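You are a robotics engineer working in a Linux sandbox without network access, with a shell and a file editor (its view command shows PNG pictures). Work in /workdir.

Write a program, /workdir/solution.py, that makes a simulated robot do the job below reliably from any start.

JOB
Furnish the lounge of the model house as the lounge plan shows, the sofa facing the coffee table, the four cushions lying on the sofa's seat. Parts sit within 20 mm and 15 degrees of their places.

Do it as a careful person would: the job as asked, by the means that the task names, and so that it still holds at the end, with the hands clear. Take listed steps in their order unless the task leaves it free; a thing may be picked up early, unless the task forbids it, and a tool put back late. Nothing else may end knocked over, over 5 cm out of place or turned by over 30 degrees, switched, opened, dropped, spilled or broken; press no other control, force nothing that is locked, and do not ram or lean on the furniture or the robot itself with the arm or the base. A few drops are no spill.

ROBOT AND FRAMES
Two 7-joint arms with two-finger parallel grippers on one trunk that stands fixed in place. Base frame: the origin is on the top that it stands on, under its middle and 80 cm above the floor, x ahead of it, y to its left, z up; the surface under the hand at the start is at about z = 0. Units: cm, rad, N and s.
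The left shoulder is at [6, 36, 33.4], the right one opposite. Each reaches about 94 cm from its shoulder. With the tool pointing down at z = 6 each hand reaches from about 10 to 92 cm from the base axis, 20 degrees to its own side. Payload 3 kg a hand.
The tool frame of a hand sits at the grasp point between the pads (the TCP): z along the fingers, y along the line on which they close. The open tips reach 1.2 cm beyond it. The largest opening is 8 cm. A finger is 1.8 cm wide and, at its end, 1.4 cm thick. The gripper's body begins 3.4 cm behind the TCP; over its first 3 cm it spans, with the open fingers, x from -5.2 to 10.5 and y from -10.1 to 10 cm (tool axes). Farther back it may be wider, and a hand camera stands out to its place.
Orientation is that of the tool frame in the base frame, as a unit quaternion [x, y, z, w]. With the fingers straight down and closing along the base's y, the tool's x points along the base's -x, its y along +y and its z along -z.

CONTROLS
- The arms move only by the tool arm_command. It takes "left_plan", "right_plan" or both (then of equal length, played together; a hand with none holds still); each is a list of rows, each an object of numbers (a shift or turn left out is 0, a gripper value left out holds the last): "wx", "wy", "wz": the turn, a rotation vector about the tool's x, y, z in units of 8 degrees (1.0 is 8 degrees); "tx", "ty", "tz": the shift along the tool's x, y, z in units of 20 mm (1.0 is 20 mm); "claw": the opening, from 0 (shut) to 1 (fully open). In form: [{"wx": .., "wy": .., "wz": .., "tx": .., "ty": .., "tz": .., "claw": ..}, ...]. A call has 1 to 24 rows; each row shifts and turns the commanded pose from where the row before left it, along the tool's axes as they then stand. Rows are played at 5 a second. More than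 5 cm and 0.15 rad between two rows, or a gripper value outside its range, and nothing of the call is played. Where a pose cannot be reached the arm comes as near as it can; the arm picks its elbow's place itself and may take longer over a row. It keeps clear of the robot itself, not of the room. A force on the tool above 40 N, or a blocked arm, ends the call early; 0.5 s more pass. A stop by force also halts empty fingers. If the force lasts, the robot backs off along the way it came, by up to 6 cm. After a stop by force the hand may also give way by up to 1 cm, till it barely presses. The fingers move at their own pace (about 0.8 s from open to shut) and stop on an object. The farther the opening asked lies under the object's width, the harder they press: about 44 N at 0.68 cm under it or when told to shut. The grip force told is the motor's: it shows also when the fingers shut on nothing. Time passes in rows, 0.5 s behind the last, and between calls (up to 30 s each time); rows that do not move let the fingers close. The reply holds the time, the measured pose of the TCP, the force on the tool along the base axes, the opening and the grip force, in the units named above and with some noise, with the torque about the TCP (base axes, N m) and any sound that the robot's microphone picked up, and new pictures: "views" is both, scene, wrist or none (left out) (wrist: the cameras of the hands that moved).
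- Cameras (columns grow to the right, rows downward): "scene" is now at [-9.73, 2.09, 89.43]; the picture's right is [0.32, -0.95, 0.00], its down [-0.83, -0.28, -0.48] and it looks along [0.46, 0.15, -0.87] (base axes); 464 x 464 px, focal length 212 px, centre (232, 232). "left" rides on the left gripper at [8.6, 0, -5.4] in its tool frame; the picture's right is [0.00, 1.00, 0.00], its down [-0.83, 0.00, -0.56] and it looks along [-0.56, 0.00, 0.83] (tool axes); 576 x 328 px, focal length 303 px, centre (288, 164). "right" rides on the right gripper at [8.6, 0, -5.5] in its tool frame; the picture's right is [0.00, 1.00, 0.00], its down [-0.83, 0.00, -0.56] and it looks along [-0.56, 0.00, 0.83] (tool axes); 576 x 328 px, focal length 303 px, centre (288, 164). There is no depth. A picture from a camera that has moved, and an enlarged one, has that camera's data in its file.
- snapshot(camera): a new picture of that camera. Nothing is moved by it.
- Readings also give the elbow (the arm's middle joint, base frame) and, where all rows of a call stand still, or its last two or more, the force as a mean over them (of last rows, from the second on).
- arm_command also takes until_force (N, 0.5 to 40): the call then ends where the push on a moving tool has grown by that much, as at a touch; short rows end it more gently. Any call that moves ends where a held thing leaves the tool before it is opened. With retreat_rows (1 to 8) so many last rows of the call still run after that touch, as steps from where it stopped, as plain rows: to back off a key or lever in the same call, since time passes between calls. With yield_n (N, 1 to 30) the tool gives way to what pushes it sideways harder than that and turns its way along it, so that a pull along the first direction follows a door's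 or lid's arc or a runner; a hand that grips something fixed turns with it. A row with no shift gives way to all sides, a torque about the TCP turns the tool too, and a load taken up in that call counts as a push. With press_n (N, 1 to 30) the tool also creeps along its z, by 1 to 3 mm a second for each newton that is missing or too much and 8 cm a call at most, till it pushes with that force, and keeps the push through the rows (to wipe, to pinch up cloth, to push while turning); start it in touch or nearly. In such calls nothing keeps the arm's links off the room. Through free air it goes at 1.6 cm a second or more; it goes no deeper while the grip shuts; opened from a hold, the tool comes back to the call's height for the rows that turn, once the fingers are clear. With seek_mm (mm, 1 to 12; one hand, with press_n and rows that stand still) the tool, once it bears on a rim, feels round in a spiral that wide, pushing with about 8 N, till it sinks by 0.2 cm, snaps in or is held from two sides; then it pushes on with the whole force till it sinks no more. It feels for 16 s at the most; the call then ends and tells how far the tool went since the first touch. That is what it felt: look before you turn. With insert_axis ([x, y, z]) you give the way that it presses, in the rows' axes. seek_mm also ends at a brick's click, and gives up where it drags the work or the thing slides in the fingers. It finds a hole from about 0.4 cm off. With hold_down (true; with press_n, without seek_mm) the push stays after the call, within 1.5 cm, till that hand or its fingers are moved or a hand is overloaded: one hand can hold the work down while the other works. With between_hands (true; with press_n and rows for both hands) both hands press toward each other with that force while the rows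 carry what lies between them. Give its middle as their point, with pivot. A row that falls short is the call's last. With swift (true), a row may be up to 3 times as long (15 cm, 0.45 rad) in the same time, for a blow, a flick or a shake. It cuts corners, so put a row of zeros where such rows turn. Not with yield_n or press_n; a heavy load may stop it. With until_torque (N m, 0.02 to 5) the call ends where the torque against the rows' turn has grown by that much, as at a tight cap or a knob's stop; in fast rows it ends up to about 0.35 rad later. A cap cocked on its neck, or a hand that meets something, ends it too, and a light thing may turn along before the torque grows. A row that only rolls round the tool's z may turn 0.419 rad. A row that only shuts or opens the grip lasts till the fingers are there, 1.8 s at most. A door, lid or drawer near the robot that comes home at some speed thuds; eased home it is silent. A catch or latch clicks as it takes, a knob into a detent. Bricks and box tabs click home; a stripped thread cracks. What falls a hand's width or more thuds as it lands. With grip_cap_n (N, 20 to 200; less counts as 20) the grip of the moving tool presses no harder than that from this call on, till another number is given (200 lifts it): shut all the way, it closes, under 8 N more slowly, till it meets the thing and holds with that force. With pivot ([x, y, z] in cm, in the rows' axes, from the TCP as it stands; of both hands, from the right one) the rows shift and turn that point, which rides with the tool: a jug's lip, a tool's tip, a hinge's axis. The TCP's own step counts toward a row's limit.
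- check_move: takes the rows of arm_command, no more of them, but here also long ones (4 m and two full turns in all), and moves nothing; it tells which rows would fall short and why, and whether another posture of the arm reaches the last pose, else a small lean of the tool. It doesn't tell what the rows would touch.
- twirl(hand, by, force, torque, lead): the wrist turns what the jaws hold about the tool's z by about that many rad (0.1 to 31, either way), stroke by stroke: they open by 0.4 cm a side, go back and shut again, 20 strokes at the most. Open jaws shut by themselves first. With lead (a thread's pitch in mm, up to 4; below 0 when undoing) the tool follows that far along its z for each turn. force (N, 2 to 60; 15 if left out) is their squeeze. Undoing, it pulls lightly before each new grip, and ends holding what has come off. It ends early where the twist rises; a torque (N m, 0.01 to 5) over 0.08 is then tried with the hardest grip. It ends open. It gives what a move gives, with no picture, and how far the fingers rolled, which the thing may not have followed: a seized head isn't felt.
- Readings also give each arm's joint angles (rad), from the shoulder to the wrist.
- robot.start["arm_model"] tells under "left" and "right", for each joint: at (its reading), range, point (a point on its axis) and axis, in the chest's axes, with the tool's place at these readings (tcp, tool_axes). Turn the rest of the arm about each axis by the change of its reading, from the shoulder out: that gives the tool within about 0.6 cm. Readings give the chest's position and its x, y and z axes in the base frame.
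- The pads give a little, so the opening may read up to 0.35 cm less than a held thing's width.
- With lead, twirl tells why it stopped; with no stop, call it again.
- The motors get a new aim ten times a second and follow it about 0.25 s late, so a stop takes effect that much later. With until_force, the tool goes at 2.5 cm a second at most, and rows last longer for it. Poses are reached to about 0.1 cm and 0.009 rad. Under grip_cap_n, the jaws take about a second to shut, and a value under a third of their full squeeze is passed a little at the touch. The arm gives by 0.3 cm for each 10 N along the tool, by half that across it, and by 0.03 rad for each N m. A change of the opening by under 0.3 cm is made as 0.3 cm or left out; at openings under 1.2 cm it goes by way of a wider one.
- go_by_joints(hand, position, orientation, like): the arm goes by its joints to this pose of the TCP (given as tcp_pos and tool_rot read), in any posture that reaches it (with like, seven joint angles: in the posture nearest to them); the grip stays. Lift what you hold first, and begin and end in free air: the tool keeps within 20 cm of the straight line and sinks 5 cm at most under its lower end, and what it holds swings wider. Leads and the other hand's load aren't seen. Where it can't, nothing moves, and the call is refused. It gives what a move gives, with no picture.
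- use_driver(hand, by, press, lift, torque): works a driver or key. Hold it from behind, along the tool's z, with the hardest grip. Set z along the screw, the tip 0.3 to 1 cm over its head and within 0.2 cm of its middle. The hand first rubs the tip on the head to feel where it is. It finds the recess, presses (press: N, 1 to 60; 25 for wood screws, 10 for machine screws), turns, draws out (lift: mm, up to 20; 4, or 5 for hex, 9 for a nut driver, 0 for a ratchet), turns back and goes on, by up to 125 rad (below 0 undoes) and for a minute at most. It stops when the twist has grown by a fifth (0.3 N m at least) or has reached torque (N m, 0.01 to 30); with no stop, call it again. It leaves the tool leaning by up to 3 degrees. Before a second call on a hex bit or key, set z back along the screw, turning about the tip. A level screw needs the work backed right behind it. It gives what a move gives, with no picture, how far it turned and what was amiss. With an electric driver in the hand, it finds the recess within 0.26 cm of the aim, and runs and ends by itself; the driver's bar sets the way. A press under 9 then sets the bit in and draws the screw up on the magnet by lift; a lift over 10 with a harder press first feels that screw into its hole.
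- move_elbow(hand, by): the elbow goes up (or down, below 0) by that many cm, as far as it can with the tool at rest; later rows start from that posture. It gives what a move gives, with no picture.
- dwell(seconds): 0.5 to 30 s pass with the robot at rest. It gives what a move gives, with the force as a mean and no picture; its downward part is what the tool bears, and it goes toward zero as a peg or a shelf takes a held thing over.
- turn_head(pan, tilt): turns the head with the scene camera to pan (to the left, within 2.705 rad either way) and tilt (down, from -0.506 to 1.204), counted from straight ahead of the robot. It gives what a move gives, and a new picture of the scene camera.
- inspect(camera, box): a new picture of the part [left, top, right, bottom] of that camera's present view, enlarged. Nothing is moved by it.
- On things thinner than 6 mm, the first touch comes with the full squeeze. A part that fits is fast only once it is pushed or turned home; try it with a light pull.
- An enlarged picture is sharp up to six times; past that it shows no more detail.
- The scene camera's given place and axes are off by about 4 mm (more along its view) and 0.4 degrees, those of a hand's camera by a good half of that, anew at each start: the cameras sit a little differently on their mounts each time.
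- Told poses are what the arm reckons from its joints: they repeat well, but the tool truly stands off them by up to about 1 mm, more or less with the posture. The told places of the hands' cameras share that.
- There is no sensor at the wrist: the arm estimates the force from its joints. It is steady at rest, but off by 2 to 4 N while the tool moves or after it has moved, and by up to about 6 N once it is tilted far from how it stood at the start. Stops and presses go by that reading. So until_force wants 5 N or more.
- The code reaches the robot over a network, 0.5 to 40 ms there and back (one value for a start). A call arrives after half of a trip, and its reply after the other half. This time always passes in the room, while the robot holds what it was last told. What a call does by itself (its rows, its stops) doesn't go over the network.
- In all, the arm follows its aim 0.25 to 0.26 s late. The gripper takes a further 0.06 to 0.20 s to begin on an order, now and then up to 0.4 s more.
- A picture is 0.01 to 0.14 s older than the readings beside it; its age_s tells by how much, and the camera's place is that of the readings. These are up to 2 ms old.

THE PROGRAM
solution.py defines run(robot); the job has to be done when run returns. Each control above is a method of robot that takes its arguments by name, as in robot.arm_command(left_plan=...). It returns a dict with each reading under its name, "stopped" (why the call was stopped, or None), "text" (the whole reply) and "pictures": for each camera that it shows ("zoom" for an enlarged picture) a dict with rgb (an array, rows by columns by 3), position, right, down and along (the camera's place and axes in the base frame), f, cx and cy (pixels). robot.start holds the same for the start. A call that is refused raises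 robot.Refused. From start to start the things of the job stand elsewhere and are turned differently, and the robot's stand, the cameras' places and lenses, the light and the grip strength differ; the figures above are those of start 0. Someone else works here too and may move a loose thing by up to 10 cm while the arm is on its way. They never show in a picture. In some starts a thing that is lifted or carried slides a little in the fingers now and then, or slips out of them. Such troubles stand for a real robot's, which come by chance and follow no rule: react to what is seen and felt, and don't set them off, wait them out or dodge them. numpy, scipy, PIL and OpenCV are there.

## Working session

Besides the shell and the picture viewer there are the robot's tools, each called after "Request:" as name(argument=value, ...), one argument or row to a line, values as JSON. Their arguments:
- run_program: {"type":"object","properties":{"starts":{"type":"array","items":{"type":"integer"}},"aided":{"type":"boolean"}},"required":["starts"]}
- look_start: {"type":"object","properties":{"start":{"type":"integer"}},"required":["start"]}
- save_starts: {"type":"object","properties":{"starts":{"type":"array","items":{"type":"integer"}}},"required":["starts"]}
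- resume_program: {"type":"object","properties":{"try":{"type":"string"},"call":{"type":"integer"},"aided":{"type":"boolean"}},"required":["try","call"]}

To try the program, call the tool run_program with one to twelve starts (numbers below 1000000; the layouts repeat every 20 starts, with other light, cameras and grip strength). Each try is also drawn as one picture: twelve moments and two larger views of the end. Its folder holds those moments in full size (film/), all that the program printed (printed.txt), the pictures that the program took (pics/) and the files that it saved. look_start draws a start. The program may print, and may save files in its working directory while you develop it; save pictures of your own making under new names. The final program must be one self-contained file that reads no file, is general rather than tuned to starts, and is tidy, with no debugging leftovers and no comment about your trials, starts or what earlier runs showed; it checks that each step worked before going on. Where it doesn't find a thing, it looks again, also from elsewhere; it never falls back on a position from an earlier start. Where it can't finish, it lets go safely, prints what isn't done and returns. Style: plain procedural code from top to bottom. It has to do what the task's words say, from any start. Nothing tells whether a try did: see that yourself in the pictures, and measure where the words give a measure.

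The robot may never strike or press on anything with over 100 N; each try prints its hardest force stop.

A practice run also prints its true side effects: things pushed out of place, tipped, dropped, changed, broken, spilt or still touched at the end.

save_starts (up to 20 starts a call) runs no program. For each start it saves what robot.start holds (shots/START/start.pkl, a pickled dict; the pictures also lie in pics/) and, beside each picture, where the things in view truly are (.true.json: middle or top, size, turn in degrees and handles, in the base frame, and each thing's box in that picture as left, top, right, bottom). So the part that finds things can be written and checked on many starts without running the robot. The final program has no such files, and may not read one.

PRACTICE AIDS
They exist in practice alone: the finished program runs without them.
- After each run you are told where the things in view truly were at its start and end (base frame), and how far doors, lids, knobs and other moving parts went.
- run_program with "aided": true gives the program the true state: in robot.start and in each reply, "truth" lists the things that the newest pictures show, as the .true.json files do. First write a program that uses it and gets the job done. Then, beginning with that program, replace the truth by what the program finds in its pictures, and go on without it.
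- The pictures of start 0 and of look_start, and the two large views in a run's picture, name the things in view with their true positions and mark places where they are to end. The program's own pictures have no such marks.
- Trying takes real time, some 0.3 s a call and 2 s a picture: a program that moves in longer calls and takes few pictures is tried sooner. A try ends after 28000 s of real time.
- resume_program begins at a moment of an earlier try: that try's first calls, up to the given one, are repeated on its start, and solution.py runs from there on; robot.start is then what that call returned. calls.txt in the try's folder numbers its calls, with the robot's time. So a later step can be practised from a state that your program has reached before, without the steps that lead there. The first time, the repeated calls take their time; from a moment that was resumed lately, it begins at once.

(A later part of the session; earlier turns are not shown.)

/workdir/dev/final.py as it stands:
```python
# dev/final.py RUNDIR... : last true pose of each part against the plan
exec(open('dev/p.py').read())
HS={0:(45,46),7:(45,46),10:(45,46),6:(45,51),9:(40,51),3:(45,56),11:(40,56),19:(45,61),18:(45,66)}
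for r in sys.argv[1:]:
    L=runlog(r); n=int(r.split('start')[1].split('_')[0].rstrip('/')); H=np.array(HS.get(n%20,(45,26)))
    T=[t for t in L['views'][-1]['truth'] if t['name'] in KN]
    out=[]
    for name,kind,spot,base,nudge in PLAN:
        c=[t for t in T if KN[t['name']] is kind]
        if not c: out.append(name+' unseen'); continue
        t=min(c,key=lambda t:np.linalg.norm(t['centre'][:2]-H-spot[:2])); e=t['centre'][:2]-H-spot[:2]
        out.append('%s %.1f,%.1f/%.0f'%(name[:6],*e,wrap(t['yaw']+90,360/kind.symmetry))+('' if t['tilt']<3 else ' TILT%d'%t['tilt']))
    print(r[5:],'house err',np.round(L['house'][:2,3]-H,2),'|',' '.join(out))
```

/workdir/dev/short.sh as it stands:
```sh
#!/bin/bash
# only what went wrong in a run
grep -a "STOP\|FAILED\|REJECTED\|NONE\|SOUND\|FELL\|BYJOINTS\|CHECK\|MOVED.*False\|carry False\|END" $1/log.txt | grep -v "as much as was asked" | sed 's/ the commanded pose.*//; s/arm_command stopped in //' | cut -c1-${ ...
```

Request:
run_program(
  starts=[121,114,115,116,100,102],
  aided=true,
)

```text
start 121: the program ran to its end; ended at 824 s after 522 calls; force stops 0; side effects: none; picture: runs/030_start121/film.png
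truly, at the start (base frame, cm): miniature grey sofa middle [30.0, 28.0, 3.2], turned 0.0 degrees; miniature cushion middle [42.5, -31.7, 0.4], turned -59.0 degrees; miniature cushion middle [19.8, -24.7, 0.4], turned -88.0 degrees; miniature console table middle [35.3, -15.0, 1.9], turned -88.0 degrees; miniature potted palm middle [47.0, -30.6, 1.1], turned 5.0 degrees; miniature floor lamp middle [41.4, -27.3, 4.2], turned -176.0 degrees; miniature coffee table middle [38.8, -21.9, 1.1], turned -77.0 degrees; miniature box tree middle [59.7, 16.3, 12.8], turned -90.0 degrees; model house middle [45.0, 26.0, 20.6], turned -90.0 degrees; miniature armchair middle [48.0, -24.5, 1.8], turned -10.0 degrees; miniature armchair middle [47.5, -16.5, 1.8], turned 5.0 degrees; keep box lid middle [65.6, -35.0, 5.9], turned to -0.0 degrees (shut 0.0, open 105.0); floor veneer strip middle [52.0, -32.5, 0.1], turned 0.0 degrees; floor veneer strip middle [52.0, -35.7, 0.1], turned 2.0 degrees; soft dusting brush middle [37.5, -39.6, 0.5], turned -1.0 degrees; resin armchair print middle [48.5, -46.1, 2.2], turned 0.0 degrees
truly, at the end (base frame, cm): miniature grey sofa middle [44.1, 15.5, 3.2], turned -90.0 degrees; miniature cushion middle [49.6, 16.7, 3.7], turned 180.0 degrees; miniature cushion middle [41.8, 16.8, 3.7], turned 0.0 degrees; miniature cushion middle [45.9, 16.9, 3.7], turned 0.0 degrees; miniature cushion middle [38.2, 16.8, 3.7], turned 180.0 degrees; miniature console table middle [43.9, 9.4, 3.1], turned -90.0 degrees; miniature potted palm middle [47.6, 9.7, 6.0], turned -77.0 degrees; miniature floor lamp middle [54.0, 9.0, 5.4], turned -97.0 degrees; miniature coffee table middle [43.9, 24.0, 2.3], turned -90.0 degrees; curing box door middle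 [51.0, -69.6, 15.2], turned to 0.0 degrees (shut 0.0, open 115.0); engraver hood middle [38.9, 93.0, 26.3], turned to -0.0 degrees (shut 0.0, open 135.0); grey paint pot lid middle [39.5, -65.0, 5.4], turned -90.0 degrees; right work clamp middle [46.8, 84.8, 12.0], turned to 90.0 degrees (shut 0.0, open 90.0)
truly, parts that move: keep box lid turns from 0 (shut) to 105 (open) degrees: -0 at the start, -0 to -0 on the way, -0 at the end; engraver hood turns from 0 (shut) to 135 (open) degrees: -0 at the start, -0 to -0 on the way, -0 at the end; right work clamp turns from 0 (shut) to 90 (open) degrees: 90 at the start, 90 to 90 on the way, 90 at the end; curing box door turns from 0 (shut) to 115 (open) degrees: 0 at the start, 0 to 0 on the way, 0 at the end; miniature lamp switch slides from 0 (shut) to 4 (open) mm: 0 at the start, 0 to 0 on the way, 0 at the end
The lounge is furnished as the plan shows.

start 114: the program ran to its end; ended at 772 s after 488 calls; force stops 0; side effects: none; picture: runs/030_start114/film.png
truly, at the start (base frame, cm): miniature grey sofa middle [30.0, 28.0, 3.2], turned 0.0 degrees; miniature console table middle [35.4, -14.5, 1.9], turned -74.0 degrees; miniature floor lamp middle [24.5, -26.7, 4.2], turned -151.0 degrees; miniature coffee table middle [36.0, -21.5, 1.1], turned -93.0 degrees; miniature box tree middle [59.7, 16.3, 12.8], turned -90.0 degrees; miniature armchair middle [48.0, -24.5, 1.8], turned -10.0 degrees; floor veneer strip middle [52.0, -32.5, 0.1], turned 0.0 degrees; floor veneer strip middle [52.0, -35.7, 0.1], turned 2.0 degrees; keep box lid middle [65.5, -35.0, 5.9], turned to -0.0 degrees (shut 0.0, open 105.0); soft dusting brush middle [37.5, -39.6, 0.5], turned -1.0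 degrees; resin armchair print middle [48.5, -46.1, 2.2], turned 0.0 degrees; miniature armchair middle [47.5, -16.5, 1.8], turned 5.0 degrees; wooden keep box middle [66.0, -35.0, 2.8], turned -90.0 degrees; steel drip tray middle [48.5, -49.6, 0.6], turned -90.0 degrees; miniature log middle [58.9, 17.8, 4.7], turned -90.0 degrees; miniature log middle [58.7, 17.0, 4.4], turned -90.0 degrees
truly, at the end (base frame, cm): miniature grey sofa middle [44.1, 15.5, 3.2], turned -90.0 degrees; miniature cushion middle [38.0, 16.7, 3.7], turned -180.0 degrees; miniature cushion middle [45.8, 16.8, 3.7], turned 1.0 degrees; miniature cushion middle [42.0, 16.8, 3.7], turned 90.0 degrees; miniature cushion middle [49.6, 16.8, 3.7], turned 0.0 degrees; miniature console table middle [35.4, -14.5, 1.9], turned -74.0 degrees; miniature floor lamp middle [54.2, 9.3, 5.4], turned -93.0 degrees; miniature coffee table middle [44.0, 24.2, 2.3], turned -90.0 degrees; curing box door middle [51.0, -69.6, 15.2], turned to 0.0 degrees (shut 0.0, open 115.0); engraver hood middle [38.9, 93.0, 26.3], turned to -0.0 degrees (shut 0.0, open 135.0); grey paint pot lid middle [39.5, -65.0, 5.4], turned -90.0 degrees
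truly, parts that move: keep box lid turns from 0 (shut) to 105 (open) degrees: -0 at the start, -0 to -0 on the way, -0 at the end; engraver hood turns from 0 (shut) to 135 (open) degrees: -0 at the start, -0 to -0 on the way, -0 at the end; right work clamp turns from 0 (shut) to 90 (open) degrees: 90 at the start, 90 to 90 on the way, 90 at the end; curing box door turns from 0 (shut) to 115 (open) degrees: 0 at the start, 0 to 0 on the way, 0 at the end; miniature lamp switch slides from 0 (shut) to 4 (open) mm: 0 at the start, 0 to 0 on the way, 0 at the end
Not done: console, palm

start 115: the program ran to its end; ended at 711 s after 430 calls; force stops 0; side effects: none; picture: runs/030_start115/film.png
truly, at the start (base frame, cm): miniature grey sofa middle [30.0, 28.0, 3.2], turned 0.0 degrees; miniature console table middle [32.7, -15.8, 1.9], turned -89.0 degrees; miniature floor lamp middle [45.7, -31.7, 4.2], turned 35.0 degrees; miniature coffee table middle [38.9, -21.8, 1.1], turned -91.0 degrees; miniature box tree middle [59.7, 16.3, 12.8], turned -90.0 degrees; resin armchair print middle [48.5, -46.1, 2.2], turned 0.0 degrees; keep box lid middle [65.6, -35.0, 5.9], turned to -0.0 degrees (shut 0.0, open 105.0); floor veneer strip middle [52.0, -35.7, 0.1], turned 2.0 degrees; steel drip tray middle [48.5, -49.6, 0.6], turned -90.0 degrees; soft dusting brush middle [37.5, -39.6, 0.5], turned -1.0 degrees; resin footstool print middle [48.5, -53.6, 1.5], turned 0.0 degrees; floor veneer strip middle [52.0, -32.5, 0.1], turned 0.0 degrees; curing box door middle [51.0, -69.6, 15.2], turned to 0.0 degrees (shut 0.0, open 115.0); miniature armchair middle [48.0, -24.5, 1.8], turned -10.0 degrees; wooden keep box middle [66.0, -35.0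, 2.8], turned -90.0 degrees; sanding block middle [66.0, -48.5, 1.5], turned 0.0 degrees
truly, at the end (base frame, cm): miniature grey sofa middle [44.1, 15.5, 3.2], turned -91.0 degrees; miniature cushion middle [38.4, 16.9, 3.7], turned 89.0 degrees; miniature cushion middle [45.9, 16.9, 3.7], turned -90.0 degrees; miniature cushion middle [42.0, 17.0, 3.7], turned -90.0 degrees; miniature cushion middle [49.8, 16.8, 3.7], turned -1.0 degrees; miniature console table middle [44.1, 9.5, 3.1], turned 90.0 degrees; miniature potted palm middle [47.5, 9.5, 6.0], turned -86.0 degrees; miniature floor lamp middle [54.5, 9.0, 5.4], turned -93.0 degrees; miniature coffee table middle [44.1, 24.1, 2.3], turned -90.0 degrees; curing box door middle [51.0, -69.6, 15.2], turned to 0.0 degrees (shut 0.0, open 115.0); engraver hood middle [38.9, 93.0, 26.3], turned to -0.0 degrees (shut 0.0, open 135.0); grey paint pot lid middle [39.5, -65.0, 5.4], turned -90.0 degrees
truly, parts that move: keep box lid turns from 0 (shut) to 105 (open) degrees: -0 at the start, -0 to -0 on the way, -0 at the end; curing box door turns from 0 (shut) to 115 (open) degrees: 0 at the start, 0 to 0 on the way, 0 at the end; engraver hood turns from 0 (shut) to 135 (open) degrees: -0 at the start, -0 to -0 on the way, -0 at the end; right work clamp turns from 0 (shut) to 90 (open) degrees: 90 at the start, 90 to 90 on the way, 90 at the end; miniature lamp switch slides from 0 (shut) to 4 (open) mm: -0 at the start, -0 to -0 on the way, 0 at the end
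The lounge is furnished as the plan shows.

start 116: the program ran to its end; ended at 792 s after 512 calls; force stops 0; side effects: none; picture: runs/030_start116/film.png
truly, at the start (base frame, cm): miniature grey sofa middle [30.0, 28.0, 3.2], turned 0.0 degrees; miniature console table middle [36.6, -15.0, 1.9], turned -89.0 degrees; miniature floor lamp middle [41.5, -33.1, 4.2], turned 6.0 degrees; miniature coffee table middle [38.7, -22.4, 1.1], turned 17.0 degrees; miniature box tree middle [59.7, 16.3, 12.8], turned -90.0 degrees; miniature log middle [58.9, 17.8, 4.7], turned -90.0 degrees; miniature log middle [58.7, 17.0, 4.4], turned -90.0 degrees; model house middle [45.0, 26.0, 20.6], turned -90.0 degrees; miniature log middle [59.0, 18.5, 4.4], turned -90.0 degrees; keep box lid middle [65.6, -35.0, 5.9], turned to -0.0 degrees (shut 0.0, open 105.0); miniature log middle [58.7, 18.4, 3.5], turned -90.0 degrees; miniature log middle [59.0, 16.5, 3.4], turned -90.0 degrees; miniature log middle [58.9, 19.0, 3.4], turned -90.0 degrees; wooden keep box middle [66.0, -35.0, 2.8], turned -90.0 degrees; floor veneer strip middle [52.0, -32.5, 0.1], turned 0.0 degrees; floor veneer strip middle [52.0, -35.7, 0.1], turned 2.0 degrees
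truly, at the end (base frame, cm): miniature grey sofa middle [44.1, 15.6, 3.2], turned -90.0 degrees; miniature cushion middle [49.7, 17.1, 3.7], turned 1.0 degrees; miniature cushion middle [45.8, 16.9, 3.7], turned 0.0 degrees; miniature cushion middle [42.0, 17.0, 3.7], turned 0.0 degrees; miniature cushion middle [38.1, 16.8, 3.7], turned -90.0 degrees; miniature console table middle [44.0, 9.5, 3.1], turned -90.0 degrees; miniature potted palm middle [47.4, 9.6, 6.0], turned -87.0 degrees; miniature floor lamp middle [54.3, 9.1, 5.4], turned -99.0 degrees; miniature coffee table middle [44.0, 24.0, 2.3], turned 90.0 degrees; curing box door middle [51.0, -69.6, 15.2], turned to 0.0 degrees (shut 0.0, open 115.0); engraver hood middle [38.9, 93.0, 26.3], turned to -0.0 degrees (shut 0.0, open 135.0); grey paint pot lid middle [39.5, -65.0, 5.4], turned -90.0 degrees; right work clamp middle [46.8, 84.8, 12.0], turned to 90.0 degrees (shut 0.0, open 90.0)
truly, parts that move: keep box lid turns from 0 (shut) to 105 (open) degrees: -0 at the start, -0 to -0 on the way, -0 at the end; engraver hood turns from 0 (shut) to 135 (open) degrees: -0 at the start, -0 to -0 on the way, -0 at the end; right work clamp turns from 0 (shut) to 90 (open) degrees: 90 at the start, 90 to 90 on the way, 90 at the end; curing box door turns from 0 (shut) to 115 (open) degrees: 0 at the start, 0 to 0 on the way, 0 at the end; miniature lamp switch slides from 0 (shut) to 4 (open) mm: 0 at the start, 0 to 0 on the way, 0 at the end
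The lounge is furnished as the plan shows.

start 100: the program ran to its end; ended at 858 s after 561 calls; force stops 0; side effects: none; picture: runs/030_start100/film.png
truly, at the start (base frame, cm): miniature grey sofa middle [30.0, 48.0, 3.2], turned 0.0 degrees; miniature console table middle [37.3, 5.3, 1.9], turned -90.0 degrees; miniature floor lamp middle [33.0, -1.8, 4.2], turned -157.0 degrees; miniature coffee table middle [39.2, -7.4, 1.1], turned 11.0 degrees; miniature box tree middle [59.7, 36.3, 12.8], turned -90.0 degrees; keep box lid middle [65.6, -15.0, 5.9], turned to -0.0 degrees (shut 0.0, open 105.0); model house middle [45.0, 46.0, 20.6], turned -90.0 degrees; wooden keep box middle [66.0, -15.0, 2.8], turned -90.0 degrees; miniature rug middle [62.4, 1.2, 0.1], its own corners [[55.4, 6.7, 0.1], [55.3, -3.2, 0.1], [69.2, -4.0, 0.1], [69.3, 5.8, 0.1]], 100% lying open; miniature log middle [58.9, 37.8, 4.7], turned -90.0 degrees; miniature log middle [58.7, 37.0, 4.4], turned -90.0 degrees; miniature log middle [59.0, 38.5, 4.4], turned -90.0 degrees; miniature armchair middle [48.0, -4.5, 1.8], turned -10.0 degrees; miniature log middle [58.7, 38.4, 3.5], turned -90.0 degrees; floor veneer strip middle [52.3, -11.7, 0.1], turned 4.0 degrees; miniature log middle [59.0, 36.5, 3.4], turned -90.0 degrees
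truly, at the end (base frame, cm): miniature grey sofa middle [44.3, 35.8, 3.2], turned -90.0 degrees; miniature cushion middle [49.9, 37.2, 3.7], turned -1.0 degrees; miniature cushion middle [42.2, 37.3, 3.7], turned 89.0 degrees; miniature cushion middle [46.3, 37.4, 3.7], turned 179.0 degrees; miniature cushion middle [38.0, 37.3, 3.7], turned -90.0 degrees; miniature console table middle [44.1, 29.8, 3.1], turned 90.0 degrees; miniature floor lamp middle [54.4, 29.3, 5.4], turned -93.0 degrees; miniature coffee table middle [44.2, 44.2, 2.3], turned 90.0 degrees; curing box door middle [51.0, -49.6, 15.2], turned to 0.0 degrees (shut 0.0, open 115.0); miniature dining table middle [42.8, 64.4, 3.4], turned -90.0 degrees; miniature dining chair middle [42.4, 61.0, 3.5], turned -90.0 degrees
truly, parts that move: keep box lid turns from 0 (shut) to 105 (open) degrees: -0 at the start, -0 to -0 on the way, -0 at the end; curing box door turns from 0 (shut) to 115 (open) degrees: 0 at the start, 0 to 0 on the way, 0 at the end; miniature lamp switch slides from 0 (shut) to 4 (open) mm: 0 at the start, 0 to 0 on the way, 0 at the end
The lounge is furnished as the plan shows.

start 102: the program ran to its end; ended at 695 s after 408 calls; force stops 0; side effects: none; picture: runs/030_start102/film.png
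truly, at the start (base frame, cm): miniature grey sofa middle [30.0, 28.1, 3.2], turned 0.0 degrees; miniature console table middle [36.8, -12.8, 1.9], turned -91.0 degrees; miniature floor lamp middle [54.4, -26.4, 4.2], turned 108.0 degrees; miniature coffee table middle [39.8, -26.2, 1.1], turned -121.0 degrees; miniature box tree middle [59.7, 16.4, 12.8], turned -90.0 degrees; miniature log middle [58.7, 17.1, 4.4], turned -90.0 degrees; miniature log middle [58.9, 17.9, 4.6], turned -90.0 degrees; miniature log middle [59.0, 18.6, 4.4], turned -90.0 degrees; keep box lid middle [65.6, -35.0, 5.9], turned to -0.0 degrees (shut 0.0, open 105.0); miniature log middle [58.7, 18.5, 3.5], turned -90.0 degrees; model house middle [45.0, 26.1, 20.6], turned -90.0 degrees; wooden keep box middle [66.0, -35.0, 2.8], turned -90.0 degrees; floor veneer strip middle [52.0, -32.5, 0.1], turned 0.0 degrees; floor veneer strip middle [52.0, -35.7, 0.1], turned 2.0 degrees; miniature armchair middle [48.0, -24.5, 1.8], turned -10.0 degrees; resin armchair print middle [48.5, -46.1, 2.2], turned 0.0 degrees
truly, at the end (base frame, cm): miniature grey sofa middle [44.1, 16.1, 3.2], turned -90.0 degrees; miniature cushion middle [38.6, 17.3, 3.7], turned -180.0 degrees; miniature cushion middle [46.0, 17.6, 3.7], turned -90.0 degrees; miniature cushion middle [42.3, 17.5, 3.7], turned 0.0 degrees; miniature cushion middle [50.1, 17.3, 3.7], turned 90.0 degrees; miniature console table middle [44.1, 9.9, 3.1], turned -90.0 degrees; miniature potted palm middle [47.4, 9.7, 6.0], turned -89.0 degrees; miniature floor lamp middle [54.3, 9.3, 5.4], turned -100.0 degrees; miniature coffee table middle [44.1, 24.3, 2.3], turned -90.0 degrees; curing box door middle [51.0, -69.6, 15.2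], turned to 0.0 degrees (shut 0.0, open 115.0); engraver hood middle [38.9, 93.0, 26.3], turned to -0.0 degrees (shut 0.0, open 135.0); grey paint pot lid middle [39.5, -65.0, 5.4], turned -90.0 degrees
truly, parts that move: keep box lid turns from 0 (shut) to 105 (open) degrees: -0 at the start, -0 to -0 on the way, -0 at the end; engraver hood turns from 0 (shut) to 135 (open) degrees: -0 at the start, -0 to -0 on the way, -0 at the end; right work clamp turns from 0 (shut) to 90 (open) degrees: 90 at the start, 90 to 90 on the way, 90 at the end; curing box door turns from 0 (shut) to 115 (open) degrees: 0 at the start, 0 to 0 on the way, 0 at the end; miniature lamp switch slides from 0 (shut) to 4 (open) mm: 0 at the start, 0 to 0 on the way, 0 at the end
The lounge is furnished as the plan shows.
```

```bash
cd /workdir; python3 dev/final.py runs/030_start{121,115,116,100,102}; for s in 121 115 116 100 102; do echo == $s; N=8 W=120 dev/short.sh runs/030_start$s | grep -v BYJ; grep -a "DEBUGERR\|ODD" runs/030_start$s/log.txt | head -3; done; echo; grep -a "console" runs/030_start114/log.txt | cut -c1-170 | head -14
```

```text
030_start121 house err [-0.09 -0.25] | lamp -0.2,-0.2/-7 sofa 0.1,0.0/0 coffee -0.1,-0.2/0 back b -0.2,0.5/0 back g -0.1,0.7/0 front  -0.2,0.6/0 front  0.0,0.6/0 consol -0.1,-1.1/0 palm 0.1,-0.7/13
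030_start115 house err [-0.03 -0.11] | lamp 0.2,-0.2/-3 sofa 0.1,0.0/-1 coffee 0.1,-0.1/0 back b -0.0,0.6/-1 back g -0.1,0.7/0 front  0.0,0.8/0 front  0.2,0.7/-1 consol 0.1,-0.9/0 palm 0.0,-0.9/4
030_start116 house err [ 0.   -0.19] | lamp 0.0,-0.1/-9 sofa 0.1,0.1/0 coffee 0.0,-0.2/0 back b -0.1,0.9/1 back g -0.2,0.7/0 front  0.0,0.8/0 front  -0.1,0.6/0 consol 0.0,-0.9/0 palm -0.1,-0.8/3
030_start100 house err [0.1  0.13] | lamp 0.1,0.1/-3 sofa 0.3,0.3/0 coffee 0.2,0.0/0 back b 0.1,1.0/-1 back g 0.3,1.2/-1 front  0.2,1.1/-1 front  -0.2,1.1/0 TILT180 consol 0.1,-0.6/0 palm unseen
030_start102 house err [-0.04  0.2 ] | lamp 0.0,0.1/-10 sofa 0.1,0.6/0 coffee 0.1,0.1/0 back b 0.3,1.1/0 back g 0.0,1.4/0 front  0.3,1.3/0 front  0.4,1.1/0 consol 0.1,-0.6/0 palm -0.1,-0.7/1
== 121
[186]  plan back blue cushion direct/via [20.6, 19.9, 17.8] NONE
[189]    CHECK left_plan 4 rows (row 4: the arm would meet the other arm; short by 3.3 cm and 0.0 rad; another posture o
[204]    CHECK left_plan 23 rows (row 11: the arm would meet the robot's body; short by 2.6 cm and 0.0 rad; another post
[225] MOVED back grey cushion False t=453 clock 366
[404]    CHECK right_plan 13 rows (row 2: joint 5, 6 at its end (1 is at the shoulder); short by 0.8 cm and 0.087 rad; a
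[405]    CHECK right_plan 7 rows (row 2: joint 5, 6 at its end (1 is at the shoulder); short by 2.8 cm and 0.122 rad; an
== 115
[226]  plan back grey cushion direct/via [12.3, 16.3, 18.3] NONE
[430] END t=792 cpu=97
== 116
[187]  plan back blue cushion direct/via [14.6, 16.8, 16.2] NONE
[195]    CHECK left_plan 4 rows (row 4: the arm would meet the other arm; short by 4.8 cm and 0.0 rad; no clear posture 
[238]  plan front grey cushion direct/via [17.0, 19.7, 17.7] NONE
[249]    CHECK left_plan 23 rows (row 5: the arm would meet the other arm; short by 0.6 cm and 0.122 rad; another postur
[250]    CHECK left_plan 20 rows (row 14: the arm would meet the robot's body; short by 3.3 cm and 0.07 rad; another pos
[251]    CHECK left_plan 23 rows (row 5: the arm would meet the other arm; short by 1.2 cm and 0.157 rad; another postur
[303]   glance console #67 0.55 err -0.03,0.04,-0.05 yaw 0 lean 0/0 REJECTED
[303] MOVED console False t=565 clock 470
== 100
[110]    FELL SHORT right [30.2, 28.9, 20.2] of [30.0, 44.2, 15.2] elbows [-6.19, 33.29, 63.62] [10.1, -14.8, 57.91] q [
[110]   pick FAILED w 8.0
[110] MOVED sofa False t=262 clock 175
[146] MOVED sofa False t=323 clock 239
[168]    STOP row 10 (left hand): the held thing left the tool;
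[168]   carry False w 3.9 at [43.1, 34.3, 4.6]
[173] MOVED sofa False t=360 clock 278
== 102
[408] END t=771 cpu=95

[ 32]    search console table 0.88 err -0.07,-0.11,-0.05 yaw -0 lean 0/0; 0.43
[ 42]    search console table 0.88 err -0.07,-0.10,-0.05 yaw -0 lean 0/0; 0.48
[ 52]    search console table 0.69 err -0.08,-0.04,-0.05 yaw 0 lean 0/0; 0.47
[ 65]    search console table 0.67 err 21.24,53.41,1.15 yaw 74 lean 0/0; 0.60
[338]    search console table 0.94 err -0.02,0.08,-0.05 yaw -0 lean 0/0; 0.51
[338]  plan console direct/via [13.0, 15.4] NONE
[400]    search console table 0.95 err -0.02,0.09,-0.05 yaw -0 lean 0/0; 0.34
[400]  plan console direct/via [128.0, 130.4] NONE
[426]    search console table 0.98 err -0.08,-0.07,-0.05 yaw -0 lean 0/0; 0.32
[426]  plan console direct/via [127.7, 130.5] NONE
[448]    search console table 0.97 err -0.08,-0.07,-0.05 yaw -0 lean 0/0; 0.33
[448]  plan console direct/via [127.7, 130.5] NONE
[470]    search console table 0.96 err -0.09,-0.08,-0.05 yaw -0 lean 0/0; 0.51
[470]  plan console direct/via [127.7, 130.5] NONE
```

```bash
cd /workdir && grep -a "palm" runs/030_start100/log.txt | tail -12 | cut -c1-170; echo;  grep -a "palm" runs/030_start121/log.txt | tail -8 | cut -c1-170; echo; grep -a "lamp" runs/030_start102/log.txt | grep -a "glance\|search\|plan"| cut -c1-130
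```

```text
[ 42]    search potted palm 0.58 err -0.01,0.26,-0.05 yaw -3 lean 0/0; 0.33
[ 52]    search potted palm 0.60 err -0.02,0.16,-0.05 yaw -3 lean 0/0; 0.37
[409]    search potted palm 0.82 err -0.02,0.04,-0.05 yaw -4 lean 0/0; 0.38
[413]  plan palm direct/via [0.5, 3.6, 8.6] left pick [22.1, -0.2, 1.4] yaw -161 lean 0 drop [47.3, 29.7, 6.2] yaw -107 lean 0
[417]   glance palm #92 0.72 err -0.09,-0.03,-0.05 yaw -2 lean 0/0 
[434]   glance palm #93 0.81 err -0.04,-0.02,-0.05 yaw -7 lean 0/0 
[434] MOVED palm True t=750 clock 686
[445]    search potted palm 0.83 err -0.04,0.09,-0.05 yaw -2 lean 0/0; 0.38
[555]    search potted palm 0.78 at [47.3, 29.9, 4.9] (no truth); 0.38

[381]    search potted palm 0.85 err 0.02,-0.22,-0.05 yaw -3 lean 0/0; 0.41
[382]  plan palm direct/via [4.7, 7.5, 9.7] right pick [47.0, -30.8, 1.5] yaw 130 lean 24 drop [47.4, 9.5, 6.4] yaw 39 lean 24
[386]   glance palm #80 0.76 err 0.15,-0.21,-0.05 yaw -14 lean 0/0 
[403]   glance palm #81 0.84 err -0.03,-0.14,-0.05 yaw -4 lean 0/0 
[403] MOVED palm True t=734 clock 672
[426]    search potted palm 0.83 err 0.00,-0.09,-0.05 yaw -3 lean 0/0; 0.42
[436]    search potted palm 0.86 err -0.04,-0.08,-0.05 yaw -3 lean 0/0; 0.39
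[516]    search potted palm 0.83 err 0.01,-0.05,-0.05 yaw -4 lean 0/0; 0.43

[ 22]    search floor lamp 0.74 err 0.04,0.02,-0.05 yaw -2 lean 1/0; 0.55
[ 32]    search floor lamp 0.72 err 0.02,0.02,-0.05 yaw 2 lean 1/0; 0.57
[ 42]    search floor lamp 0.52 err -8.26,-20.90,-3.19 yaw 57 lean 91/0; 0.51
[ 52]    search floor lamp 0.51 err -31.74,-22.20,-2.52 yaw 67 lean 82/0; 0.49
[ 78]    search floor lamp 0.79 err 0.07,0.02,-0.05 yaw 3 lean 0/0; 0.50
[ 79]  plan lamp direct/via [1.1, 3.7] right pick [54.5, -26.4, 7.2] yaw -69 lean 0 drop [54.3, 9.4, 8.4] yaw 90 lean 0
[ 82]   glance lamp #28 0.78 err 0.08,-0.10,-0.05 yaw 2 lean 0/0 
[100]   glance lamp #29 0.82 err -0.10,0.01,-0.05 yaw 11 lean 0/0 
[402]    search floor lamp 0.81 err 0.15,-0.09,-0.05 yaw 2 lean 1/0; 0.37
```

```bash
cd /workdir && wc -l src/*.py && cat src/a_base.py src/b_models.py
```

```text
   90 src/a_base.py
  156 src/b_models.py
  170 src/c_see.py
   69 src/d_map.py
  158 src/e_move.py
  188 src/f_look.py
  266 src/g_work.py
 1097 total
"""Furnishes the lounge of the model house as the lounge plan shows.

Lengths are in cm and angles in degrees. A pose is a 4 x 4 matrix in the robot's base frame.
"""
from types import SimpleNamespace

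import cv2
import numpy as np
from scipy.ndimage import maximum_filter1d
from scipy.spatial import cKDTree
from scipy.spatial.transform import Rotation


# ---------------------------------------------------------------- geometry

def pose(position=(0, 0, 0), yaw=0.0, pitch=0.0, roll=0.0):
    """Poses from positions and angles; all arguments broadcast."""
    position = np.asarray(position, float)
    yaw, pitch, roll, _ = np.broadcast_arrays(yaw, pitch, roll, position[..., 0])
    angles = np.radians(np.stack([yaw, pitch, roll], -1).reshape(-1, 3))
    result = np.tile(np.eye(4), yaw.shape + (1, 1))
    result[..., :3, :3] = Rotation.from_euler("ZYX", angles).as_matrix().reshape(yaw.shape + (3, 3))
    result[..., :3, 3] = position
    return result


def place(poses, points):
    """The points of a body at each of its poses."""
    return np.asarray(points, float) @ np.swapaxes(poses[..., :3, :3], -1, -2) + poses[..., None, :3, 3]


def raised(poses, height):
    return pose(np.multiply.outer(height, (0, 0, 1))) @ poses


def wrap(angle, period=360):
    return (angle + period / 2) % period - period / 2


def yaw_of(poses):
    return np.degrees(np.arctan2(-poses[..., 0, 1], poses[..., 1, 1]))


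def lean_of(poses):
    """The angle between a pose's z axis and straight up."""
    return np.degrees(np.arccos(np.clip(poses[..., 2, 2], -1, 1)))


def distance(a, b):
    return np.linalg.norm(a[..., :3, 3] - b[..., :3, 3], axis=-1)


def angle_between(a, b):
    return np.degrees(np.arccos(np.clip(((a[..., :3, :3] * b[..., :3, :3]).sum((-1, -2)) - 1) / 2, -1, 1)))


def ramp(value, low, high):
    """0 at low, 1 at high, straight between."""
    return np.clip((value - low) / (high - low), 0, 1)


def grid(*axes):
    return np.stack(np.meshgrid(*axes, indexing="ij"), -1).reshape(-1, len(axes)).astype(float)


def corners(box):
    """Boxes are given as (x0, x1, y0, y1, z0, z1)."""
    return grid(*np.reshape(box, (3, 2)))


def fill(boxes, spacing):
    return np.vstack([grid(*[np.linspace(low, high, int(np.ceil((high - low) / spacing)) + 1)
                             for low, high in np.reshape(box, (3, 2))]) for box in boxes])


def edges(chain, count):
    """Samples (point, direction) along a chain of straight edges, count to each."""
    chain, share = np.array(chain, float), (np.arange(count)[:, None] + 0.5) / count
    return np.vstack([np.hstack([a + share * (b - a), np.tile((b - a) / np.linalg.norm(b - a), (count, 1))])
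                      for a, b in zip(chain, chain[1:])])


def rectangle(x0, x1, y0, y1, z, count):
    return edges([(x0, y0, z), (x1, y0, z), (x1, y1, z), (x0, y1, z), (x0, y0, z)], count)


def circle(radius, z, count):
    angle = np.linspace(0, 2 * np.pi, count, endpoint=False)
    cos, sin = np.cos(angle), np.sin(angle)
    return np.stack([radius * cos, radius * sin, np.full(count, z), -sin, cos, np.zeros(count)], 1)


# ---------------------------------------------------------------- the shapes of the hand, the house and the parts
# A model is what a camera sees of a thing: a list of features (colour class or None for edges, weight, samples).
# Solids are the boxes that it fills. A thing's frame lies under its middle, with x along a part's length.

def finger_model():
    lines = np.vstack([edges([(0.9, 4.05, 0.93), (0.9, 4.85, 0.93)], 8),
                       edges([(0.9, 4.95, 0.8), (0.9, 4.95, -0.5)], 8),
                       edges([(0.9, 4.8, -0.62), (0.9, 4.3, -1.14)], 4),
                       edges([(0.9, 5.45, 0.8), (0.9, 5.45, -0.5)], 4)])
    pad = fill([(0.9, 0.9, 3.9, 4.7, -0.5, 0.7)], 0.4)
    return [("dark", 0.3, np.vstack([pad, pad * [1, -1, 1]])),
            (None, 0.7, np.vstack([lines, lines * [1, -1, 1, 1, -1, 1]]))]


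def finger_solids(opening):
    return [(-half, half, *sorted((side * opening / 2, side * (opening / 2 + thick))), back, front)
            for side in (1, -1)
            for half, thick, back, front in ((0.9, 1.4, -0.7, 1.2), (1.1, 2.0, -1.7, -0.7), (1.3, 2.7, -3.4, -1.7))]


def house_model():
    return [("wood", 0.3, fill([(-19.3, -19.3, -35, 10, 1.2, 1.2), (-19, 4, -35.3, -35.3, 1.2, 1.2)], 2)),
            ("not wood", 0.15, fill([(-22.5, -22.5, -35, 10, 0, 0)], 2)),
            ("grey", 0.15, fill([(-15.2, -11.7, -30.8, -25.9, 9.1, 9.1)], 1.2)),
            (None, 0.4, edges([(-20, 10, 1.2), (-20, -36, 1.2), (10, -36, 1.2)], 24)),
            (None, 0.15, rectangle(-15.74, -11.15, -31.3, -25.4, 9.1, 6))]


def sofa_model():
    arms = [np.vstack([edges([(x, 2.6, 3.7), (x, -2.2, 3.7)], 5) for x in (9.65 * side, 9.25 * side)]) for side in (1, -1)]
    seams = np.vstack([edges([(0, 2.6, 2.1), (0, -1.2, 2.1)], 8), edges([(0, -1.7, 3.75), (0, -2.8, 3.75)], 3)])
    back = np.vstack([edges([(-8, y, 3.7), (8, y, 3.7)], 8) for y in (-1.6, -2.3, -2.85)])
    return [("grey", 0.3, fill([(-9, 9, -2.3, 2.3, 3, 3)], 2.3)), (None, 0.15, arms[0]), (None, 0.15, arms[1]),
            (None, 0.12, seams), (None, 0.2, back), (None, 0.08, edges([(-8, 2.8, 2), (8, 2.8, 2)], 8))]


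def top_model(colour, weight, x, y, z):
    """A level rectangle of one colour, reaching x and y to either side."""
    return [(colour, weight, grid(np.linspace(0.3 - x, x - 0.3, 5), np.linspace(0.3 - y, y - 0.3, 3), [z]))] + [
        (None, 0.2, side) for side in np.split(rectangle(-x, x, -y, y, z, 9), 4)]


def edgewise_cushion_model():
    lens = [(0, -1, 0.4), (0, -0.6, 0.68), (0, 0, 0.79), (0, 0.6, 0.68), (0, 1, 0.4)]
    round_it = grid([0], (-0.8, 0, 0.8), (-0.4, 1.2)), grid([0], (-1.4, 1.4), (0.3, 0.5))
    return [("grey", 0.3, fill([(0, 0, -0.6, 0.6, 0.3, 0.5)], 0.3)), (None, 0.2, edges(lens, 3)),
            (None, 0.2, edges(np.multiply(lens, (1, 1, -1)) + (0, 0, 0.8), 3))] + [("not grey", 0.15, each) for each in round_it]


def lamp_model():
    return [("dark", 0.2, np.vstack([circle(0.75, 0.5, 10), circle(0.35, 0.5, 5)])),
            ("not dark", 0.1, circle(1.8, 0, 12)),
            ("white", 0.04, fill([(-1.33, -1.17, 0.19, 0.35, 0.45, 0.45)], 0.2)),
            (None, 0.03, rectangle(-1.42, -1.05, 0.08, 0.46, 0.5, 2)),
            (None, 0.25, circle(1.05, 0.42, 20)), (None, 0.25, circle(0.77, 8.33, 16)), (None, 0.13, circle(1.1, 6.4, 16))]


def fallen_lamp_model():
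    return [("dark", 0.15, grid([-0.3], np.linspace(-0.8, 0.8, 5), [0.25])),
            ("not dark", 0.15, grid([0], (-0.6, 0.6), np.linspace(1.5, 5.5, 5))),
            ("not dark", 0.08, grid([0], (-1.6, 1.6), [0.25])),
            ("pale", 0.15, grid([-0.6], (-0.5, 0, 0.5), (6.8, 7.4, 8))),
            (None, 0.2, edges([(0, 0, 1), (0, 0, 6)], 15)),
            (None, 0.12, np.vstack([circle(1.05, z, 16)[5:12] for z in (0, 0.48)])),
            (None, 0.1, np.vstack([edges([(0, 1.1 * side, 6.4), (0, 0.77 * side, 8.33)], 6) for side in (1, -1)])),
            (None, 0.1, np.vstack([circle(1.1, 6.4, 16)[5:12], circle(0.77, 8.33, 16)[5:12]]))]


def palm_model():
    blade = np.vstack([circle(0.3, 0, 8), circle(0.12, 0, 3)])[:, [2, 0, 1]]
    stems = ((0, 0.3, 1.62, 10), (72, 0.7, 1.37, 45), (146, 0.5, 1.52, 30), (220, 0.62, 1.6, 40), (286, 0.66, 1.53, 43))
    leaves = [place(pose(yaw=turn) @ pose((out, 0, z), pitch=lean), blade) for turn, out, z, lean in stems]
    return [("leaf", 0.55, np.vstack(leaves)), ("not leaf", 0.3, circle(1.6, 1.5, 12)),
            ("dark", 0.07, circle(0.2, 0.55, 6)), (None, 0.08, circle(0.4, 0.6, 12))]


def fallen_palm_model():
    sides = np.vstack([edges([(0, 0.33 * side, 0), (0, 0.42 * side, 0.6)], 4) for side in (1, -1)])
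    return [("leaf", 0.4, grid([0], (-0.55, 0, 0.55), (1.25, 1.5, 1.75))),
            ("not leaf", 0.2, circle(1.5, 0, 12)[:, [2, 0, 1]] + (0, 0, 1.4)),
            ("grey", 0.25, grid([-0.25], (-0.18, 0, 0.18), (0.15, 0.4))),
            (None, 0.15, np.vstack([sides, circle(0.33, 0, 12)[4:9]]))]


DOWN = pose(pitch=180)
HAND = [(-2.3, 2.3, -10.3, 10.3, -11, -3.4), (-5.4, -2, -2, 2, -9, -4.3), (2, 11, -2.3, 2.3, -11, -4.8),
        (-5.5, 5.5, -5.5, 5.5, -26, -11)]
HAND_POINTS = np.vstack([fill(HAND[:3], 5)] + [circle(5.5, z, 8)[:, :3] for z in (-12, -20, -28)])
HAND_UNDERSIDE = fill([face for x0, x1, y0, y1, z0, z1 in HAND
                       for face in ((x0, x1, y0, y1, z1, z1), (x0, x0, y0, y1, z0, z1), (x1, x1, y0, y1, z0, z1))], 1.2)
PICK_GAP, RELEASE_GAP = 0.9, 0.55
BLUE_TINT = 0.085
SIDE = {"left": 1, "right": -1}
SHOULDER = np.array([6, 36, 33.4])
PARKED_JOINTS = [-0.4, -0.64, -0.28, 2.29, -0.17, 1.47, -0.09]

FLOOR = 1.2
HOUSE_SOLIDS = [(-20, 20, -36, 36, 0, FLOOR),
                (9.95, 17, -6.7, 0.1, 0, 2.9), (10.33, 17, -14.1, 7.35, 0, 2.9),  # hearth
                (11.2, 17, -6.5, -0.2, 0, 7), (12.5, 18.5, -12.2, 5.5, 0, 13.5),  # mantle, fireplace
                (12.5, 18.3, -6.4, -0.26, 0, 41.2),  # chimney
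                (16.1, 17.1, -34, 34, 0, 7), (6, 17, -34.5, -33, 0, 7), (6, 17, 33, 34.5, 0, 7),  # walls
                (13.4, 18.5, -33.5, -26.9, 0, 19.5), (13.4, 18.5, 24, 33.5, 0, 19.5),  # back pillars
                (-15.74, -11.15, -31.3, -25.4, 0, 9.1),  # front pillar
                (-10, 5.6, 13, 24, 0, 5.7),  # dining set
                (-15, 60, -150, -80, 0, 30), (-25, 60, 50, 150, 0, 42), (27, 60, -80, 50, 0, 42)]  # the workshop round it

# rests: the ways a kind of part stands or lies, each with its model. least: the score that a close look must reach.
# key: the point that the camera aims at. symmetry: how many turns about z look alike. grip: the grasp point's height.
# turns, offsets, pitch: the grasps allowed. force: the grip's limit in N. span: its width when taken askew, if it can be.
# The palm is taken across its narrow side, where its leaves don't tip it.
ROUND = range(0, 360, 15)
SOFA = SimpleNamespace(
    rests=[(pose(), sofa_model())], least=0.68, key=(0, 0, 3), symmetry=1, radius=10.1,
    solids=[(-9.7, 9.7, -2.9, 2.9, 0, 2.1), (-9.7, 9.7, -2.9, -1.6, 0, 3.9),
            (-9.7, -8.3, -2.9, 2.9, 0, 3.9), (8.3, 9.7, -2.9, 2.9, 0, 3.9)],
    grip=1.9, width=5.8, turns=(0, 180), offsets=(0, -2, 2, -4, 4), pitch=24, force=40, span=None)
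COFFEE_TABLE = SimpleNamespace(
    rests=[(pose(), top_model("wood", 0.1, 3.4, 1.9, 2.1))], least=0.6, key=(0, 0, 2.1), symmetry=2, radius=3.9,
    solids=[(-3.4, 3.4, -1.9, 1.9, 0, 2.1)],
    grip=2.0, width=3.8, turns=(0, 180), offsets=(0, -1, 1, -2, 2), pitch=24, force=30, span=None)
CONSOLE = SimpleNamespace(
    rests=[(pose(), top_model("wood", 0.1, 6.2, 1.2, 3.7))], least=0.58, key=(0, 0, 3.7), symmetry=2, radius=6.3,
    solids=[(-6.2, 6.2, -1.2, 1.2, 0, 3.7)],
    grip=3.6, width=2.4, turns=(0, 180), offsets=(0, -1, 1, -2, 2, -3.5, 3.5), pitch=24, force=30, span=None)
CUSHION = SimpleNamespace(
    rests=[(pose(), top_model("grey", 0.3, 1, 1, 0.42)), (pose((0, 0, 1.05), pitch=90), edgewise_cushion_model())],
    least=0.58, key=(0, 0, 0.6), symmetry=4, radius=1.4,
    solids=[(-1.05, 1.05, -1.05, 1.05, 0, 0.8)],
    grip=1.23, width=2.0, turns=(0, 90, 180, 270), offsets=(0, -0.5, 0.5), pitch=48, force=20, span=2.6)
LAMP = SimpleNamespace(
    rests=[(pose(), lamp_model()), (pose((0, 0, 1.1), pitch=90), fallen_lamp_model())],
    least=0.55, key=(0, 0, 3.5), symmetry=1, radius=1.1,
    solids=[(-1.45, 1.05, -1.05, 1.05, 0, 0.5), (-0.2, 0.2, -0.2, 0.2, 0, 7), (-1.1, 1.1, -1.1, 1.1, 6.3, 8.35)],
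    grip=7.2, width=2.15, turns=ROUND, offsets=(0,), pitch=84, force=20, span=None)
PALM = SimpleNamespace(
    rests=[(pose(), palm_model()), (pose((0, 0, 0.36), pitch=75), fallen_palm_model())],
    least=0.58, key=(0, 0, 1.5), symmetry=1, radius=1.0,
    solids=[(-0.45, 0.45, -0.45, 0.45, 0, 1), (-0.9, 0.6, -1.05, 1.05, 1, 2.1)],
    grip=1.35, width=2.0, turns=(38, 50, 62, 74, 218, 230, 242, 254), offsets=(0,), pitch=84, force=20, span=2.0)

# The lounge plan in the house's frame, in the order of work: name, kind, spot, what it stands on, and the few
# millimetres toward the coffee table by which it is set off its spot to leave room for a finger.
PLAN = [("lamp", LAMP, (9.25, -16.8, FLOOR), None, 0),
        ("sofa", SOFA, (-1.0, -10.5, FLOOR), None, 0.3),
        ("coffee table", COFFEE_TABLE, (-1.0, -1.8, FLOOR), None, 0),
        ("back blue cushion", CUSHION, (4.8, -9.78, FLOOR + 2.1), "sofa", 0.7),
        ("back grey cushion", CUSHION, (1.0, -9.78, FLOOR + 2.1), "sofa", 0.7),
        ("front grey cushion", CUSHION, (-3.0, -9.78, FLOOR + 2.1), "sofa", 0.7),
        ("front blue cushion", CUSHION, (-6.8, -9.78, FLOOR + 2.1), "sofa", 0.7),
        ("console", CONSOLE, (-1.0, -15.55, FLOOR), None, -0.85),
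        ("palm", PALM, (2.5, -15.6, FLOOR + 3.7), "console", 0.05)]

state = SimpleNamespace()
```

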